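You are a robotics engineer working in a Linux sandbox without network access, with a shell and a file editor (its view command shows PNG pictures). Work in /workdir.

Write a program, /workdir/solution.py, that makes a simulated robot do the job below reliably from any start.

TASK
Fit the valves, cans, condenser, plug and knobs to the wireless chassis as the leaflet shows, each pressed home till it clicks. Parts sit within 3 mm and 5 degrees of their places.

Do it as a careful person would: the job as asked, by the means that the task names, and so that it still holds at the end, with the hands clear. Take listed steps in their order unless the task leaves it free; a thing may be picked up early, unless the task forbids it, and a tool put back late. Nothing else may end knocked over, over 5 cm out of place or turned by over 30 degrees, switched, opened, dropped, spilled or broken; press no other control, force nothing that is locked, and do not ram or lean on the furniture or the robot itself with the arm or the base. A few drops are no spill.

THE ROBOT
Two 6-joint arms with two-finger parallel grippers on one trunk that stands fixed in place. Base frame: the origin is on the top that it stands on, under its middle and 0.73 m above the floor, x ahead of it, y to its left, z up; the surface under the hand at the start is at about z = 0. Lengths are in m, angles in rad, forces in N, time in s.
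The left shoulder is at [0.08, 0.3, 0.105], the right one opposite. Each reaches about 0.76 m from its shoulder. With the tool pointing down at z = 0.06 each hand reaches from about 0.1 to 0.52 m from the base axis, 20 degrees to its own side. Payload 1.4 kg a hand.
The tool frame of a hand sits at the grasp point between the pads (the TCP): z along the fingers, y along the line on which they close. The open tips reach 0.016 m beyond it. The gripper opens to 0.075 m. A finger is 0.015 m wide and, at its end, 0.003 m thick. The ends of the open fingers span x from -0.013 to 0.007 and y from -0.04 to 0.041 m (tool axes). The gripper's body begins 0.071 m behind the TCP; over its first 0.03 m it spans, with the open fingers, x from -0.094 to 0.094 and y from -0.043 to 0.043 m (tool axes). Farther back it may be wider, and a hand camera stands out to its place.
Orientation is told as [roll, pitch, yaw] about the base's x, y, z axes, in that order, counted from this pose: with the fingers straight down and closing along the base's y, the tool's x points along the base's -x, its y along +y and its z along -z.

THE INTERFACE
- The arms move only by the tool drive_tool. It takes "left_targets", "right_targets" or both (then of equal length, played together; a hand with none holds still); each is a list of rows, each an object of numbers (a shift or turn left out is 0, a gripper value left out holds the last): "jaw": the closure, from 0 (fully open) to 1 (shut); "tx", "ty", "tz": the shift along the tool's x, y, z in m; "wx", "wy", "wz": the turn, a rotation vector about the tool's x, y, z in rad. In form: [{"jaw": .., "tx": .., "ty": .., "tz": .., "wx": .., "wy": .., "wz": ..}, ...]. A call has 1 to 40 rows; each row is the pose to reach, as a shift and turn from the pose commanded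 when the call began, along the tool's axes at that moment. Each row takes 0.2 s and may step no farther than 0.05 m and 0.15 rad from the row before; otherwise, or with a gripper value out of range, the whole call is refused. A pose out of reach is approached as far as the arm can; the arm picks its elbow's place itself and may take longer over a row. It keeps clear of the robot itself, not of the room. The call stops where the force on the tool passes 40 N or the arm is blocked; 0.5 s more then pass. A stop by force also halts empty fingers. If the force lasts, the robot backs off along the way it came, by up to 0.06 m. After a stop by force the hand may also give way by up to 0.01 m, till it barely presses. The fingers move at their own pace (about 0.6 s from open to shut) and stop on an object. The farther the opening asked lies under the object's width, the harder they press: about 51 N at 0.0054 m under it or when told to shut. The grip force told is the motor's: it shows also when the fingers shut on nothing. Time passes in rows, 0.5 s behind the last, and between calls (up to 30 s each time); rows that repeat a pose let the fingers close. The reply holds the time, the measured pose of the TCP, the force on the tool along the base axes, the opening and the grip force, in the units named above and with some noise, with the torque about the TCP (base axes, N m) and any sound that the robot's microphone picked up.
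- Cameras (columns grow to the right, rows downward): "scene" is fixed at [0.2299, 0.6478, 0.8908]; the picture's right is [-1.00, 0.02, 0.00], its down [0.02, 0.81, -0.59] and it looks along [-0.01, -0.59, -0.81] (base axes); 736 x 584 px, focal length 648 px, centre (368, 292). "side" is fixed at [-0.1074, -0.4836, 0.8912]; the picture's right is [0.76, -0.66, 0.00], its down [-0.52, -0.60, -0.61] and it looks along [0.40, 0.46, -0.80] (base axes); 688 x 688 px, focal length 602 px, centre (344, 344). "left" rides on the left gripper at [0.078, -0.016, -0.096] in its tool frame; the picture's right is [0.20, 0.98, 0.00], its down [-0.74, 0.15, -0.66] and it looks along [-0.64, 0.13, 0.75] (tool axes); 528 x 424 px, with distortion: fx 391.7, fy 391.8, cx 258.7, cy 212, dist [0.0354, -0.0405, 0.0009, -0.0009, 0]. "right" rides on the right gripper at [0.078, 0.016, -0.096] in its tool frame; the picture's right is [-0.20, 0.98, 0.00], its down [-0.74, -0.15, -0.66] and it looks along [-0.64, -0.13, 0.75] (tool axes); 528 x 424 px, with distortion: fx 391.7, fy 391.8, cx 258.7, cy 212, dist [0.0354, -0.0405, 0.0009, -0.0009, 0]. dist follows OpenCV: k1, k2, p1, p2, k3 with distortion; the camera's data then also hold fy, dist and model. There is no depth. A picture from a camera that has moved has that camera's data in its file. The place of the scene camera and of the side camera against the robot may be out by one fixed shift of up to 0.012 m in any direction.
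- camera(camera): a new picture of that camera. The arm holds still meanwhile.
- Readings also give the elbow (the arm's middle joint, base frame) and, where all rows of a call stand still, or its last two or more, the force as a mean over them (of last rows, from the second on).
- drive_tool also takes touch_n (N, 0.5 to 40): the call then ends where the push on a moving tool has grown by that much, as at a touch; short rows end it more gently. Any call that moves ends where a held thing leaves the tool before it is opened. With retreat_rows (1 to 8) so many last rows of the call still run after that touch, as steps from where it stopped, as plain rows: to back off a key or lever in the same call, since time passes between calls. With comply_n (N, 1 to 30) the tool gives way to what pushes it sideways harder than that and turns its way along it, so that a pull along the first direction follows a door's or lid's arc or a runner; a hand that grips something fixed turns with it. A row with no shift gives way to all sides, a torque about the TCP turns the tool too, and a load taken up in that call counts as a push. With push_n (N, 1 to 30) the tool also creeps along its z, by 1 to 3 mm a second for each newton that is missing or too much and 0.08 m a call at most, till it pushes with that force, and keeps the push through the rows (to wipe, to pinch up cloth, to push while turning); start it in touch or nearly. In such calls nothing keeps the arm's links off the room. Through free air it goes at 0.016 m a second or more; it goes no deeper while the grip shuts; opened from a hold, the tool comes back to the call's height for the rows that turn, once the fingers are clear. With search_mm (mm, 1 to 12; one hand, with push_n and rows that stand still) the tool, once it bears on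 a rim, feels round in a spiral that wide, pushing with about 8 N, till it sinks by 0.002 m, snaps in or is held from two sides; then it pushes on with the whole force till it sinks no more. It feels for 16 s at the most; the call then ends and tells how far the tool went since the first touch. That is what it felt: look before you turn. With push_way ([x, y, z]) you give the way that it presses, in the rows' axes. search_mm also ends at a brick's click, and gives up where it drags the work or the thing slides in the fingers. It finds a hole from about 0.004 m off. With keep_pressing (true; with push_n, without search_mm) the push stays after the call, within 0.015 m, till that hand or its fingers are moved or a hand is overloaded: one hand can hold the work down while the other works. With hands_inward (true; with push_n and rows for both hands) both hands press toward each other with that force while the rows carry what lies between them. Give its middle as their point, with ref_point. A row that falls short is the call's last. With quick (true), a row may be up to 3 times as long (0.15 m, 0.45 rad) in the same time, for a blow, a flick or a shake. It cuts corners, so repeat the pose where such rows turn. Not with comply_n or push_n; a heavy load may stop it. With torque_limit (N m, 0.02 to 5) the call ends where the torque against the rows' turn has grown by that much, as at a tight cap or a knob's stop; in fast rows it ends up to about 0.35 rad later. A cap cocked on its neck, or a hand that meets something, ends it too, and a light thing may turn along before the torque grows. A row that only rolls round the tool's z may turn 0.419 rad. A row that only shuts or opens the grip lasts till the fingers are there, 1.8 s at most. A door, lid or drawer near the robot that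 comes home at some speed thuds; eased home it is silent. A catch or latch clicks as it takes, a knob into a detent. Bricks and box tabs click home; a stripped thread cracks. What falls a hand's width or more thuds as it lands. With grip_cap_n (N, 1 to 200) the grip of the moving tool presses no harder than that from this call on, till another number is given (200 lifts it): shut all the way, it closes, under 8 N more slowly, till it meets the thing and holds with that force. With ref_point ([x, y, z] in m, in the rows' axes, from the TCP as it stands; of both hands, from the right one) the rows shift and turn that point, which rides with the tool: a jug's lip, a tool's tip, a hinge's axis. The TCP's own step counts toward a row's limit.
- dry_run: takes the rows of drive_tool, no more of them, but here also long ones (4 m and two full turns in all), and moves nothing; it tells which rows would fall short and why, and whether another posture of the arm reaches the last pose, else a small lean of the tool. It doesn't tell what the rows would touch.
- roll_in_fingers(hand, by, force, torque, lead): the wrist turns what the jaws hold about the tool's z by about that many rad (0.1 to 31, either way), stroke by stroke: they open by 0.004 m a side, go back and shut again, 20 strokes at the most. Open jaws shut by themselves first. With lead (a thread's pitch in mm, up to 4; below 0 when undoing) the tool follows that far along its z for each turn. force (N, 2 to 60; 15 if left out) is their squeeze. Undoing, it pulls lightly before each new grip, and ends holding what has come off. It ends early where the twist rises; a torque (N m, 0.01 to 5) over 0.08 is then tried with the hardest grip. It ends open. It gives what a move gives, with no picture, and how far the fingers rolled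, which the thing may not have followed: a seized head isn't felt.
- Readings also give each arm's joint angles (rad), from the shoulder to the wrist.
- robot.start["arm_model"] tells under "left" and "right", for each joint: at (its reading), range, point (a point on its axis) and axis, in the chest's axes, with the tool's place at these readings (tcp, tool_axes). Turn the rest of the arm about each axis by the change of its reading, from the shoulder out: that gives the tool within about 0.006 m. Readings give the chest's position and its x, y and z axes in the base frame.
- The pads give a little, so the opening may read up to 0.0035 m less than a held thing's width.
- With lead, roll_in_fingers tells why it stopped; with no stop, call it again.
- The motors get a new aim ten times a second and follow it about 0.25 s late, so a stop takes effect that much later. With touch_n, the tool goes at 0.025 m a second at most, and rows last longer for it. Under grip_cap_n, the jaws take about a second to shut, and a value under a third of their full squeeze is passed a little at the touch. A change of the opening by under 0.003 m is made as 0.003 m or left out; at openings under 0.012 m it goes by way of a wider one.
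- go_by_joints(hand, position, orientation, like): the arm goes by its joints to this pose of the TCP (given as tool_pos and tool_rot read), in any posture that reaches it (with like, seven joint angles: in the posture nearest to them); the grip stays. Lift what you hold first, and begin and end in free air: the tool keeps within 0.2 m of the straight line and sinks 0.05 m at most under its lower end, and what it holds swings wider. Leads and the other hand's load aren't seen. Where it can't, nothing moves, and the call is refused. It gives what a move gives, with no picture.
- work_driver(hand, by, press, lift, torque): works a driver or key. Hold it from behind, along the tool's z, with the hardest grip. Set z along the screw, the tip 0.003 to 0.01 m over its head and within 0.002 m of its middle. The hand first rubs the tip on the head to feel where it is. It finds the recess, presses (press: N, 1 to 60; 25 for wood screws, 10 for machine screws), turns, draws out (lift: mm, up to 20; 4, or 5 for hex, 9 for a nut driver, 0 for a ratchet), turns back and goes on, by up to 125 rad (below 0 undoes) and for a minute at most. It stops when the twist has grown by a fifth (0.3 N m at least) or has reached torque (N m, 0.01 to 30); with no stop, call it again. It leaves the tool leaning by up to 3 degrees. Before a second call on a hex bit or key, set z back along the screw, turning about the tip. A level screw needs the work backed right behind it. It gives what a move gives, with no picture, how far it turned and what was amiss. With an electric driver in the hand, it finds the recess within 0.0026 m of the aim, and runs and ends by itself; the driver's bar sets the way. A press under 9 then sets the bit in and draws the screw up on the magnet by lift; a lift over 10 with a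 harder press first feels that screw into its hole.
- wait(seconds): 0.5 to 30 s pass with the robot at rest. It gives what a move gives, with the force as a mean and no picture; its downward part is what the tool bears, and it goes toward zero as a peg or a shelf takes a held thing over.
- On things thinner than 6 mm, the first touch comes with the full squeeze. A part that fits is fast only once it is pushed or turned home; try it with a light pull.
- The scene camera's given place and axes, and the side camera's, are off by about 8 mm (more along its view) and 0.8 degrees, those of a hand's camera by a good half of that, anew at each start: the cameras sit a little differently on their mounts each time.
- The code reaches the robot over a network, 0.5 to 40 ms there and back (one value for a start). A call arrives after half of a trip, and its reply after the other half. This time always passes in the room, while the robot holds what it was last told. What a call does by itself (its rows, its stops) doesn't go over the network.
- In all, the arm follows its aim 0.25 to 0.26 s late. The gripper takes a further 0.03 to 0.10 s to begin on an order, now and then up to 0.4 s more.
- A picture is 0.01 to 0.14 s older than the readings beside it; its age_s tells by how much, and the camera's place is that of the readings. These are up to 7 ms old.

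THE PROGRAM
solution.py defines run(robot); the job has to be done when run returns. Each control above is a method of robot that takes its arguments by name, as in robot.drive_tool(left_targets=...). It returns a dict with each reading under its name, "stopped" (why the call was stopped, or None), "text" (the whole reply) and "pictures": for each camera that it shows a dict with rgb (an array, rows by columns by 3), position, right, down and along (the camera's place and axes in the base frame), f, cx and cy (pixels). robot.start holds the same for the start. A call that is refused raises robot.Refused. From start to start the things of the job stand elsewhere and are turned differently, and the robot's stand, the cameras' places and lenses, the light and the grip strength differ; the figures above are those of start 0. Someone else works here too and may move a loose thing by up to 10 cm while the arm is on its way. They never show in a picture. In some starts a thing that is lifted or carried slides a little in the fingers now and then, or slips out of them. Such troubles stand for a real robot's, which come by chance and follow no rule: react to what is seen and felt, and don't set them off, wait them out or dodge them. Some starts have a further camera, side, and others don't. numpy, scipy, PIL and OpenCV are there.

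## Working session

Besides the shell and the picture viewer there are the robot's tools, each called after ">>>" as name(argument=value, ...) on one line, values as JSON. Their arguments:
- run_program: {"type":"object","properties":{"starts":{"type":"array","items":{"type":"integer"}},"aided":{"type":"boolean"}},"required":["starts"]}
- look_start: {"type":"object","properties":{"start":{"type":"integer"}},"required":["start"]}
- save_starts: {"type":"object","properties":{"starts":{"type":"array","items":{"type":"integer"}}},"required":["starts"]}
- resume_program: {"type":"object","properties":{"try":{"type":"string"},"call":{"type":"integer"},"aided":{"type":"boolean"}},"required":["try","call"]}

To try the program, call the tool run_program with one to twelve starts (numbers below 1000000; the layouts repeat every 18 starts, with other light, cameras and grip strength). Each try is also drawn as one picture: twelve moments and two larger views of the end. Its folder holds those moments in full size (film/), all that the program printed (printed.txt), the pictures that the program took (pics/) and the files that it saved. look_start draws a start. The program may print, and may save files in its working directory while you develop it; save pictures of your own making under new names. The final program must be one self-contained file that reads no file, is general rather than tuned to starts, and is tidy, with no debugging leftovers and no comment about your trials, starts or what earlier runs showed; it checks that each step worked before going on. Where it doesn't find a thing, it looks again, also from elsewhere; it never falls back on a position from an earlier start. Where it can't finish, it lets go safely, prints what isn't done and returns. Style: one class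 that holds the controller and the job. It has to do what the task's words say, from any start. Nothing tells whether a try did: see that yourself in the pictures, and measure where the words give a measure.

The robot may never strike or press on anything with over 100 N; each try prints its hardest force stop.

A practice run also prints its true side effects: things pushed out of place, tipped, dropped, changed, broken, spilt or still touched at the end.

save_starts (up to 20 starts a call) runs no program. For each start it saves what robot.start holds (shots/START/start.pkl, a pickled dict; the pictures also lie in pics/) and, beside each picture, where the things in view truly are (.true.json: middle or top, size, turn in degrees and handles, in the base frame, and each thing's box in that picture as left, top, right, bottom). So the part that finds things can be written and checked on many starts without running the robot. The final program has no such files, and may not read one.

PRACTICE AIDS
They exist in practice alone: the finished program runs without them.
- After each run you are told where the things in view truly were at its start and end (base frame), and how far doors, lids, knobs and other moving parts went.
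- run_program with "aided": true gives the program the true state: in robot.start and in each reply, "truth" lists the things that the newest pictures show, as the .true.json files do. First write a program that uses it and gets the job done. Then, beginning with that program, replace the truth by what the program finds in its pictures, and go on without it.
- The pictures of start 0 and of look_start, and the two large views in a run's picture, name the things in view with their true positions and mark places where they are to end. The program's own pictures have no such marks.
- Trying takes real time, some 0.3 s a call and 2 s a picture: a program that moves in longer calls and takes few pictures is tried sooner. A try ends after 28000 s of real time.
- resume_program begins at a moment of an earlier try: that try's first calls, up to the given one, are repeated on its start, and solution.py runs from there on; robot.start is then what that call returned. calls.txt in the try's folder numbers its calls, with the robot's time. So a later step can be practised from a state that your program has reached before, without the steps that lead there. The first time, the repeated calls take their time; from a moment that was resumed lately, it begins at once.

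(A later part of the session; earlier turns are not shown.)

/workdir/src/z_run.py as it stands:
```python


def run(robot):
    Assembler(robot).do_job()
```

```bash
cd /workdir && ls && wc -l src/* lab/* off/*.py && cat build.sh
```

```text
build.sh
core.py
devlib.py
kin.py
kin0.py
lab
off
pics
rec.py
runs
shots
solution.py
src
start0
tmp
tools_m.py
vis0.py
   415 src/a_base.py
   177 src/b_vision.py
   153 src/b_wfind.py
    81 src/b_xgrips.py
   293 src/c_motion.py
   353 src/d_scene.py
   128 src/e_plan.py
   258 src/f_job.py
     4 src/z_run.py
   306 lab/a_base_old.py
    32 lab/dev.py
   113 lab/lab.py
    35 lab/mock.py
    26 lab/s1.py
    15 lab/t1.py
    36 lab/t2.py
    33 lab/t3.py
    54 lab/t4.py
    46 lab/t5.py
    30 lab/t6.py
    14 off/c1.py
    41 off/c2.py
    21 off/col.py
    10 off/col2.py
    19 off/col3.py
    21 off/col4.py
    10 off/d1.py
    22 off/d2.py
    13 off/d3.py
     7 off/d4.py
    11 off/d5.py
    12 off/d6.py
    49 off/data.py
    15 off/f1.py
    16 off/f2.py
     9 off/f3.py
    10 off/f4.py
    20 off/g1.py
    29 off/gt.py
    14 off/mkworld.py
     5 off/o1.py
    21 off/p1.py
     9 off/p2.py
    17 off/sc.py
  3003 total
#!/bin/bash
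# usage: build.sh [dev files...]  -> solution.py
cd /workdir; cat src/[a-y]_*.py > solution.py
if [ $# -gt 0 ]; then cat lab/dev.py "$@" >> solution.py; else cat src/z_run.py >> solution.py; fi
cat src/[a-y]_*.py > core.py
```

```bash
cd /workdir && cat src/a_base.py
```

```text
"""Fits the cans, condenser, valves, plug and knobs to the wireless chassis, in the leaflet's order.

The chassis is a known shape, so each hand camera is calibrated on it, together with its arm. Parts
are found by colour and outline in several views. A lying part is passed from one hand to the other
to bring it upright. It is lined up with its place by eye, and pressed till it clicks.
"""
import functools
import itertools
from types import SimpleNamespace as Record

import cv2
import numpy as np
from scipy import ndimage
from scipy.optimize import least_squares
from scipy.sparse.csgraph import dijkstra
from scipy.spatial import ConvexHull
from scipy.spatial.distance import cdist
from scipy.spatial.transform import Rotation

MM = 0.001
SIDES = {"left": 1, "right": -1}
OTHER = {"left": "right", "right": "left"}
CORNERS = np.array(list(itertools.product((-1, 1), repeat=3)))


# ---- Poses are 4 x 4 matrices; these helpers take whole arrays of them ----

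def shift(x=0.0, y=0.0, z=0.0):
    offset = np.stack(np.broadcast_arrays(x, y, z), -1)
    pose = np.tile(np.eye(4), offset.shape[:-1] + (1, 1))
    pose[..., :3, 3] = offset
    return pose


def turn(axis, angle):
    i, j = {"x": (1, 2), "y": (2, 0), "z": (0, 1)}[axis]
    pose = np.tile(np.eye(4), np.shape(angle) + (1, 1))
    pose[..., i, i] = pose[..., j, j] = np.cos(angle)
    pose[..., j, i] = np.sin(angle)
    pose[..., i, j] = -np.sin(angle)
    return pose


def inverse(pose):
    result = np.zeros_like(pose)
    result[..., :3, :3] = np.swapaxes(pose[..., :3, :3], -1, -2)
    result[..., :3, 3:] = -result[..., :3, :3] @ pose[..., :3, 3:]
    result[..., 3, 3] = 1
    return result


def place(pose, points):
    return points @ np.swapaxes(pose[..., :3, :3], -1, -2) + pose[..., None, :3, 3]


def from_vector(vector):
    """The pose given by a shift and a rotation vector."""
    pose = shift(*np.moveaxis(vector[..., :3], -1, 0))
    pose[..., :3, :3] = Rotation.from_rotvec(vector[..., 3:]).as_matrix()
    return pose


def to_vector(pose):
    return np.concatenate([pose[..., :3, 3], Rotation.from_matrix(pose[..., :3, :3]).as_rotvec()], -1)


def along(axis):
    """A turn that takes z to this axis by the shortest way."""
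    heading = np.arctan2(axis[..., 1], axis[..., 0])
    return turn("z", heading) @ turn("y", np.arccos(np.clip(axis[..., 2], -1, 1))) @ turn("z", -heading)


def origin_of(pose):
    return shift(*np.moveaxis(pose[..., :3, 3], -1, 0))


def on_table(pose):
    return shift(*pose[:2, 3]) @ turn("z", np.arctan2(pose[1, 0], pose[0, 0]))


def camera_pose(picture):
    pose = shift(*picture["position"])
    pose[:3, :3] = Rotation.from_matrix(np.c_[picture["right"], picture["down"], picture["along"]]).as_matrix()
    return pose


def tool_reading(reply, hand):
    pose = shift(*reply[hand + "_tool_pos"])
    pose[:3, :3] = Rotation.from_euler("xyz", reply[hand + "_tool_rot"]).as_matrix()
    return pose @ turn("y", np.pi)


def grid(*axes):
    return [values.ravel() for values in np.meshgrid(*axes, indexing="ij")]


def norm(vectors):
    return np.linalg.norm(vectors, axis=-1)


def unit(vectors):
    return vectors / (norm(vectors)[..., None] + 1e-12)


def circle_of(count):
    return np.arange(count) * 2 * np.pi / count


# ---- The arms. Joints: swing, shoulder, elbow, wrist pitch, wrist yaw, roll ----

DOWN, UP = turn("y", np.pi), np.array([0, 0, 1.0])
UPPER_ARM, FOREARM, FOREARM_BEND, WRIST_LINK = 0.264, 0.25224, 0.24017, 0.0741
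SHOULDER = np.array([0.02, 0.105])
WRIST_TO_TCP = shift(0.044, 0, 0.1662)
JOINT_LOW = np.array([-2.4, -1.53, 0.035, -1.536, -1.536, -2.059])
JOINT_HIGH = np.array([2.4, 2.059, 3.054, 1.536, 1.536, 2.059])
FRICTION = np.array([5, 15, 16, 17, 12, 10]) * 1e-3      # rad by which a joint stops short
PLAY = np.array([3, 0.3, 0.5, 1, 1.3, 1.4]) * 1e-3       # rad by which a link trails its motor
STIFFNESS = np.array([80, 80, 80, 10, 10, 10.0])         # N m / rad
JOINT_REACH = np.array([0.42, 0.42, 0.4, 0.26, 0.19, 0.13])  # m that the gripper goes for a rad, at most
ERROR_SPREAD = np.array([16, 12, 12, 45, 30, 40, 4, 4, 5, 6, 5, 5, 4, 4, 4, 8, 15, 6]) * 1e-3
SIGHTING_POINT = shift(z=0.12)
BERTH, FAR = 0.02, 0.035                                 # the gap kept in free air; gaps are told up to FAR


def arm_base(hand):
    return shift(0.06, 0.3 * SIDES[hand], 0)


def rest_posture(hand):
    return np.array([0.45 * SIDES[hand], -0.3, 1.35, 1.3, 0, 0])


def arm_frames(joints):
    """Frames of the upper arm, forearm, wrist link and tool, counted from the arm's base."""
    swing, shoulder, elbow, pitch, yaw, roll = np.moveaxis(joints, -1, 0)
    upper = turn("z", swing) @ shift(SHOULDER[0], 0, SHOULDER[1]) @ turn("y", shoulder)
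    fore = upper @ shift(z=UPPER_ARM) @ turn("y", elbow - FOREARM_BEND)
    wrist = fore @ shift(z=FOREARM) @ turn("y", pitch + FOREARM_BEND) @ shift(z=WRIST_LINK)
    return upper, fore, wrist, wrist @ turn("x", -yaw) @ turn("z", roll) @ WRIST_TO_TCP


def solve_joints(tool):
    """Joints for a tool pose counted from the arm's base, and their distance from any limit."""
    wrist = tool @ inverse(WRIST_TO_TCP)
    swing = np.arctan2(wrist[..., 1, 3], wrist[..., 0, 3])
    wrist = turn("z", -swing) @ wrist
    yaw = np.arcsin(np.clip(wrist[..., 1, 2], -1, 1))
    lean = np.pi + np.arctan2(-wrist[..., 0, 2], -wrist[..., 2, 2])
    rolled = turn("x", yaw) @ turn("y", -lean) @ wrist
    out = wrist[..., 0, 3] - WRIST_LINK * np.sin(lean) - SHOULDER[0]
    up = wrist[..., 2, 3] - WRIST_LINK * np.cos(lean) - SHOULDER[1]
    stretch = (out ** 2 + up ** 2 - UPPER_ARM ** 2 - FOREARM ** 2) / (2 * UPPER_ARM * FOREARM)
    bend = np.arccos(np.clip(stretch, -1, 1))
    shoulder = np.arctan2(out, up) - np.arctan2(FOREARM * np.sin(bend), UPPER_ARM + FOREARM * np.cos(bend))
    elbow = bend + FOREARM_BEND
    joints = np.stack([swing, shoulder, elbow, lean - shoulder - elbow, yaw,
                       np.arctan2(rolled[..., 1, 0], rolled[..., 0, 0])], -1)
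    margin = np.minimum(joints - JOINT_LOW, JOINT_HIGH - joints).min(-1)
    return joints, np.minimum(margin, (bend - 0.35) / 2)


# ---- Shapes: convex pieces, each of one colour, and edges drawn on them. Sizes are given in mm ----

# Logarithms of a tone's red and blue against its green and of its lightness, then how far its
# strength, hue and lightness stray.
COLOURS = {
    "table": (-0.055, -0.05, -0.55, 0.012, 0.012, 0.2), "wood": (0.116, -0.168, -0.47, 0.032, 0.013, 0.2),
    "deck": (0, -0.015, -0.45, 0.025, 0.013, 0.28), "paper": (0.01, -0.015, -0.2, 0.025, 0.013, 0.2),
    "steel": (0.01, -0.01, -0.4, 0.05, 0.014, 0.28), "glass": (0, -0.003, -0.43, 0.027, 0.013, 0.15),
    "grey": (0, 0.023, -0.5, 0.022, 0.013, 0.17), "black": (0.04, -0.015, -0.92, 0.05, 0.028, 0.2),
    "cream": (0.031, -0.09, -0.2, 0.032, 0.015, 0.16), "gold": (0.113, -0.45, -0.55, 0.085, 0.028, 0.2),
    "copper": (0.19, -0.214, -0.64, 0.065, 0.022, 0.19), "brown": (0.2, -0.11, -0.88, 0.085, 0.03, 0.25),
    "red": (0.47, -0.042, -0.6, 0.09, 0.035, 0.2), "green": (-0.33, -0.2, -0.62, 0.11, 0.035, 0.2),
    "blue": (-0.2, 0.25, -0.56, 0.08, 0.03, 0.2), "other": (0.1, -0.1, -0.6, 0.25, 0.2, 0.4),
}


def turned(profile, at=(0, 0), sides=32):
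    """The corners of a piece of revolution, from its (radius, height) pairs."""
    angle = circle_of(sides)
    return MM * np.vstack([np.c_[at[0] + radius * np.cos(angle), at[1] + radius * np.sin(angle),
                                 np.full(sides, height)] for radius, height in profile])


def block(xs, ys, zs):
    return MM * np.array(list(itertools.product(xs, ys, zs)), float)


def ring_edge(radius, height, at=(0, 0), count=40):
    """Points on an edge, each with the edge's direction."""
    angle = circle_of(count)
    return np.c_[turned([(radius, height)], at, count), -np.sin(angle), np.cos(angle), np.zeros(count)]


def flat_edge(xs, ys, height, spacing):
    edges, corners = [], np.array([(xs[i], ys[j], height) for i, j in ((0, 0), (1, 0), (1, 1), (0, 1))], float)
    for start, end in zip(corners, np.roll(corners, -1, 0)):
        count = max(2, round(norm(end - start) / spacing))
        share = (np.arange(count)[:, None] + 0.8) / (count + 0.6)
        edges.append(np.c_[MM * (start + share * (end - start)), np.tile(unit(end - start), (count, 1))])
    return np.vstack(edges)


def piece(colour, corners, fillet=0, outlined=True):
    """Its faces tell what it hides; its box or cylinder, with rounded edges, tells what it touches."""
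    low, high = corners.min(0), corners.max(0)
    faces = ConvexHull(corners[::2] if len(corners) >= 64 else corners).equations
    faces = faces[np.unique(np.round(faces * [20, 20, 20, 1000]), axis=0, return_index=True)[1]]
    return Record(colour=list(COLOURS).index(colour), corners=corners, faces=faces, outlined=outlined,
                  round=len(corners) > 8, centre=(low + high) / 2, half=(high - low) / 2, fillet=fillet * MM)


def make_shape(pieces, edges=(), **facts):
    corners = np.vstack([each.corners for each in pieces])
    low, high = corners.min(0), corners.max(0)
    facts.setdefault("round", False)
    return Record(pieces=pieces, edges=np.vstack(edges) if len(edges) else np.zeros((0, 6)),
                  bounds=Record(centre=(low + high) / 2, half=(high - low) / 2, round=False, fillet=0), **facts)


def with_part(shape, part_shape, pose):
    """A shape with a part fixed on it."""
    added = [piece(list(COLOURS)[each.colour], place(pose, each.corners), each.fillet / MM, outlined=False)
             for each in part_shape.pieces]
    return make_shape(shape.pieces + added, [shape.edges])


def gap_to(solid, points):
    """How far points lie outside a piece's box or cylinder."""
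    offset = np.abs(points - solid.centre)
    if solid.round:
        beyond = np.stack([np.hypot(offset[..., 0], offset[..., 1]), offset[..., 2]], -1) - solid.half[1:]
    else:
        beyond = offset - solid.half
    beyond += solid.fillet
    return norm(np.maximum(beyond, 0)) + np.minimum(beyond.max(-1), 0) - solid.fillet


def valve_shape(radius, length, base, bulb):
    dome = [(radius * np.cos(angle), length - radius * (1 - np.sin(angle))) for angle in np.radians([0, 40, 72, 89])]
    return make_shape([piece(base, turned([(11.7, 0), (12.6, 1), (12.6, 20)])),
                       piece(bulb, turned([(12, 20), (radius, 33.5)] + dome), fillet=0.8 * radius)],
                      length=length * MM, round=True, sides=[[(12.6, 0), (12.6, 20), (12.6, 22), (radius, 33.5)] + dome])


def knob_shape(radius, cap, colour):
    return make_shape([piece(colour, turned([(radius - 1, 0), (radius, 15.5), (radius - 3, 19)]), fillet=2),
                       piece("gold", turned([(cap, 17), (cap, 19.7)]), outlined=False)], [ring_edge(cap, 19.4, count=24)],
                      length=20 * MM, round=True, sides=[[(radius, 0), (radius, 16), (radius - 3, 20)]])


def chassis_shape():
    pieces = [piece("deck", block((-150, 150), (-95, 95), (35, 40)), outlined=False),
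              piece("black", block((-150, 150), (-95, 95), (0, 36)), outlined=False),
              piece("black", block((75.3, 139.7), (46.6, 81.4), (40, 80))),
              piece("copper", block((91.5, 123.5), (39, 89), (48, 72))),
              piece("copper", block((98.2, 131.8), (-72.8, -55.2), (40, 50.7))),
              piece("steel", turned([(18.7, 40), (18.7, 50.7)], (25, 63)))]
    edges = [flat_edge((-149.4, 149.4), (-94.6, 94.6), 40, 4.5), ring_edge(15.3, 50.7, (25, 63)),
             flat_edge((92.2, 122.8), (57.7, 70.3), 80, 2.5),
             ring_edge(1.9, 50.7, (107.5, -64), 8), ring_edge(1.9, 50.7, (122.5, -64), 8)]
    for x in (-120, -60, 0, 60, 120):
        pieces.append(piece("brown", turned([(17.5, 40), (17.5, 50.9)], (x, 0))))
        edges += [ring_edge(13.1, 50.9, (x, 0)), flat_edge((x - 15, x + 15), (-26, -20), 40, 2.5)]
    for x in (-115, -45):
        pieces += [piece("copper", turned([(15.9, 40), (15.9, 44.4)], (x, 63))),
                   piece("copper", turned([(6.5, 44.4), (6.5, 75.4)], (x, 63), 16))]
        pieces += [piece("copper", turned([(7, z - 2.5), (9, z), (7, z + 2.5)], (x, 63), 16)) for z in (56.6, 70.6)]
    for x in (-110, -35, 40):
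        pieces += [piece("gold", turned([(6.9, 40), (6.9, 45.8)], (x, -64), 16)),
                   piece("steel", turned([(2.9, 45.8), (2.9, 57)], (x, -64), 12))]
    return make_shape(pieces, edges)


def board_shape(half_width, fittings, edges=()):
    board = piece("wood", block((-half_width, half_width), (-110, 110), (0, 10)), outlined=False)
    return make_shape([board] + fittings, [flat_edge((-half_width, half_width), (-110, 110), 10, 4.5), *edges])


HOLDERS = [(-42, -75), (42, -75), (0, 0), (-42, 75), (42, 75)]
FIXTURES = {
    "chassis": chassis_shape(),
    "valve board": board_shape(80, [piece("wood", turned([(18, 10), (18, 19)], at)) for at in HOLDERS],
                               [ring_edge(14, 19, at) for at in HOLDERS]),
    "knob board": board_shape(95, [piece("copper", block((43.2, 76.8), (-8.8, 8.8), (10, 20.7)))]),
    "leaflet": make_shape([piece("paper", block((-211, 211), (0, 303), (-4, 0)), outlined=False),
                           piece("paper", np.vstack([block((-211, 211), (0, 303), [-4]), block((-211, 211), [100], [-175])]),
                                 outlined=False)], [flat_edge((-211, 211), (3, 303), 0, 6)]),
}
LEAFLET_SLOPE = np.radians(60)
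LEAFLET_FOOT = make_shape([piece("paper", block((-211, 211), (5, 40), (-4, 0)))])
ARM_FOOT = make_shape([piece("black", block((-36, 36), (-100, 100), (0, 20))),
                       piece("black", turned([(45, 20), (45, 140)]), fillet=10)])
CAMERA_POLE = make_shape([piece("black", turned([(55, 0), (55, 90)])), piece("black", turned([(30, 90), (30, 900)]))])

# sides: the (half width, height) pairs that the fingers meet, closing along the part's y and, if that differs, its x.
SHAPES = {
    "can": make_shape([piece("steel", turned([(19, 0), (19, 50), (17, 52)]))],
                      [ring_edge(16.5, 0), ring_edge(17, 52), ring_edge(4, 52, count=10)],
                      length=52 * MM, round=True, sides=[[(19, 0), (19, 50), (17, 52)]]),
    "condenser": make_shape([piece("steel", turned([(14, 0), (15, 1), (15, 12)])),
                             piece("blue", turned([(15.1, 12), (15.1, 55)])),
                             piece("steel", turned([(15, 55), (15, 58), (13, 60)]))], [ring_edge(13, 60)],
                            length=60 * MM, round=True, sides=[[(15, 0), (15, 58), (13, 60)]]),
    "red valve": valve_shape(16, 78, "black", "red"),
    "gold valve": valve_shape(17, 86, "black", "gold"),
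    "grey valve": valve_shape(15, 68, "black", "grey"),
    "slim glass valve": valve_shape(14.5, 88, "cream", "glass"),
    "fat glass valve": valve_shape(20, 80, "green", "glass"),
    "plug": make_shape([piece("black", block((-7, 7), (-14, 14), (10, 30)))]
                       + [piece("gold", turned([(1.2, 0), (1.9, 1.5), (1.9, 10)], (0, y), 12)) for y in (-7.5, 7.5)],
                       length=30 * MM, sides=[[(0, 9), (half, 10), (half, 30)] for half in (14, 7)]),
    "brown knob": knob_shape(13.5, 6, "brown"),
    "cream knob": knob_shape(19, 8.5, "cream"),
}

# The leaflet's steps: the part, where its foot ends on the chassis, and the height of its foot
# where it enters that place and where it clears it.
STEPS = [Record(name=name, seat=shift(*MM * np.array(foot)) @ turn("z", np.pi / 2),
                entry=MM * (entry - foot[2]), clear=MM * (clear - foot[2])) for name, foot, entry, clear in (
    ("can", (-115, 63, 40), 45, 76), ("can", (-45, 63, 40), 45, 76),
    ("condenser", (25, 63, 40), 51, 51),
    ("red valve", (-120, 0, 42), 51, 51), ("gold valve", (-60, 0, 42), 51, 51), ("grey valve", (0, 0, 42), 51, 51),
    ("slim glass valve", (60, 0, 42), 51, 51), ("fat glass valve", (120, 0, 42), 51, 51),
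    ("plug", (115, -64, 41), 51, 51),
    ("brown knob", (-110, -64, 46), 58, 58), ("cream knob", (-35, -64, 46), 58, 58),
    ("brown knob", (40, -64, 46), 58, 58))]

# ---- The gripper, in the tool's frame, and the arm's links ----

FULL_OPENING = 0.075
# Sections of a finger: (z, back x, front x, thickness).
FINGER = MM * np.array([(-68, -94, 18, 26), (-56, -93, 17, 26), (-47, -66, 15, 21), (-36, -48, 13, 16.5),
                        (-15, -29, 9, 9.5), (0, -17, 7, 6), (15.5, -4, 4, 3)])


def finger_section(z):
    return [np.interp(z, FINGER[:, 0], FINGER[:, column]) for column in (1, 2, 3)]


def finger_marks(heights, spacing):
    """Points over both fingers, closer together toward the tips: x, side, whether outside, thickness, z."""
    marks = []
    for z in MM * np.array(heights):
        back, front, thick = finger_section(z)
        xs = np.linspace(back, front, 2 + int((front - back) / MM / (spacing if z > -12 * MM else 2 * spacing)))
        marks += [(x, side, outside, thick, z) for x in xs for outside in (0, 1) for side in (-1, 1)]
    return np.array(marks).T


FINE_MARKS = finger_marks([15.5, 10, 4, -3, -11, -20, -30, -42, -56], 10)
COARSE_MARKS = finger_marks([15.5, 0, -18, -38, -56], 20)


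def finger_balls(opening, marks=COARSE_MARKS, swept=0.0):
    """The fingers at each opening, as balls of no size; their outsides lie farther out by what they sweep."""
    x, side, outside, thick, z = marks
    y = side * (np.asarray(opening)[..., None] / 2 + outside * (thick + swept))
    return np.stack(np.broadcast_arrays(x, y, z, 0.0), -1)


def finger_pieces(opening):
    return [piece("black", np.array([(x, side * (opening / 2 + y), z) for z, back, front, thick in FINGER[k:k + 2]
                                     for x in (back, front) for y in (0, thick)]))
            for side in (-1, 1) for k in range(len(FINGER) - 1)]


def palm_balls(hand):
    """Balls (x, y, z, radius) that fill the palm, its motors and the camera on its rod."""
    aside = -17 * SIDES[hand]
    balls = [(x, y, -73, 15) for x in np.linspace(-82, 6, 6) for y in np.linspace(-31, 31, 4)]
    balls += [(-44, 0, z, 32) for z in (-105, -130, -155, -175)] + [(-82, y, -98, 16) for y in (-20, 0, 20)]
    balls += [(x, aside * (x + 20) / 105, -112, 9) for x in (0, 15, 30, 45, 60)] + [(86, aside, -106, 21)]
    return MM * np.array(balls, float)


PALM = [piece("black", corners, fillet) for corners, fillet in (
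    (block((-97, 21), (-46, 46), (-88, -57)), 4), (turned([(33, -205), (33, -80)], (-44, 0)), 0),
    (block((-20, 105), (-34, 34), (-126, -88)), 10))]


def gap_to_gripper(balls, opening, swept):
    """The least gap between each set of balls, given in the tool's frame, and the gripper."""
    x, y, z, radius = np.moveaxis(balls, -1, 0)
    back, front, thick = finger_section(z)
    aside = np.abs(y) - opening[..., None] / 2
    beyond = np.stack([np.maximum(0.75 * (back - x), x - front), np.maximum(-aside, aside - thick - swept),
                       np.maximum(z - FINGER[-1, 0], FINGER[0, 0] - z)], -1)
    gaps = norm(np.maximum(beyond, 0)) + np.minimum(beyond.max(-1), 0)
    return (np.min([gaps] + [gap_to(each, balls[..., :3]) for each in PALM], 0) - radius).min(-1)


def part_balls(shape):
    return np.array([(*corner, 0) for each in shape.pieces for corner in each.corners[::4 if each.round else 1]])


def place_balls(pose, balls):
    centres = place(pose, balls[..., :3])
    return np.concatenate([centres, np.broadcast_to(balls[..., 3:], centres.shape[:-1] + (1,))], -1)


def gap_between(balls, others):
    """The least gap between two sets of balls, for each of a row of postures."""
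    apart = balls[..., :3] @ np.swapaxes(-2 * others[..., :3], -1, -2)
    apart += (balls[..., :3] ** 2).sum(-1)[..., None] + (others[..., :3] ** 2).sum(-1)[..., None, :]
    return (np.sqrt(np.maximum(apart, 0)) - balls[..., 3:] - others[..., None, :, 3]).min((-1, -2))


# Balls that fill the upper arm, forearm and wrist link, in their own frames.
LINK_BALLS = [MM * np.array(balls, float) for balls in (
    [(0, 0, z, 38) for z in range(0, 240, 34)] + [(0, 0, 264, 50)],
    [(x, 0, z, 36) for x, z in ((35, 25), (55, 55), (45, 90), (36, 125), (26, 160), (16, 195), (8, 225))]
    + [(0, y, 252, 36) for y in (-15, 15)],
    [(-x, 0, z, 38) for x, z in ((55, -5), (72, -5), (55, -25))])]
```

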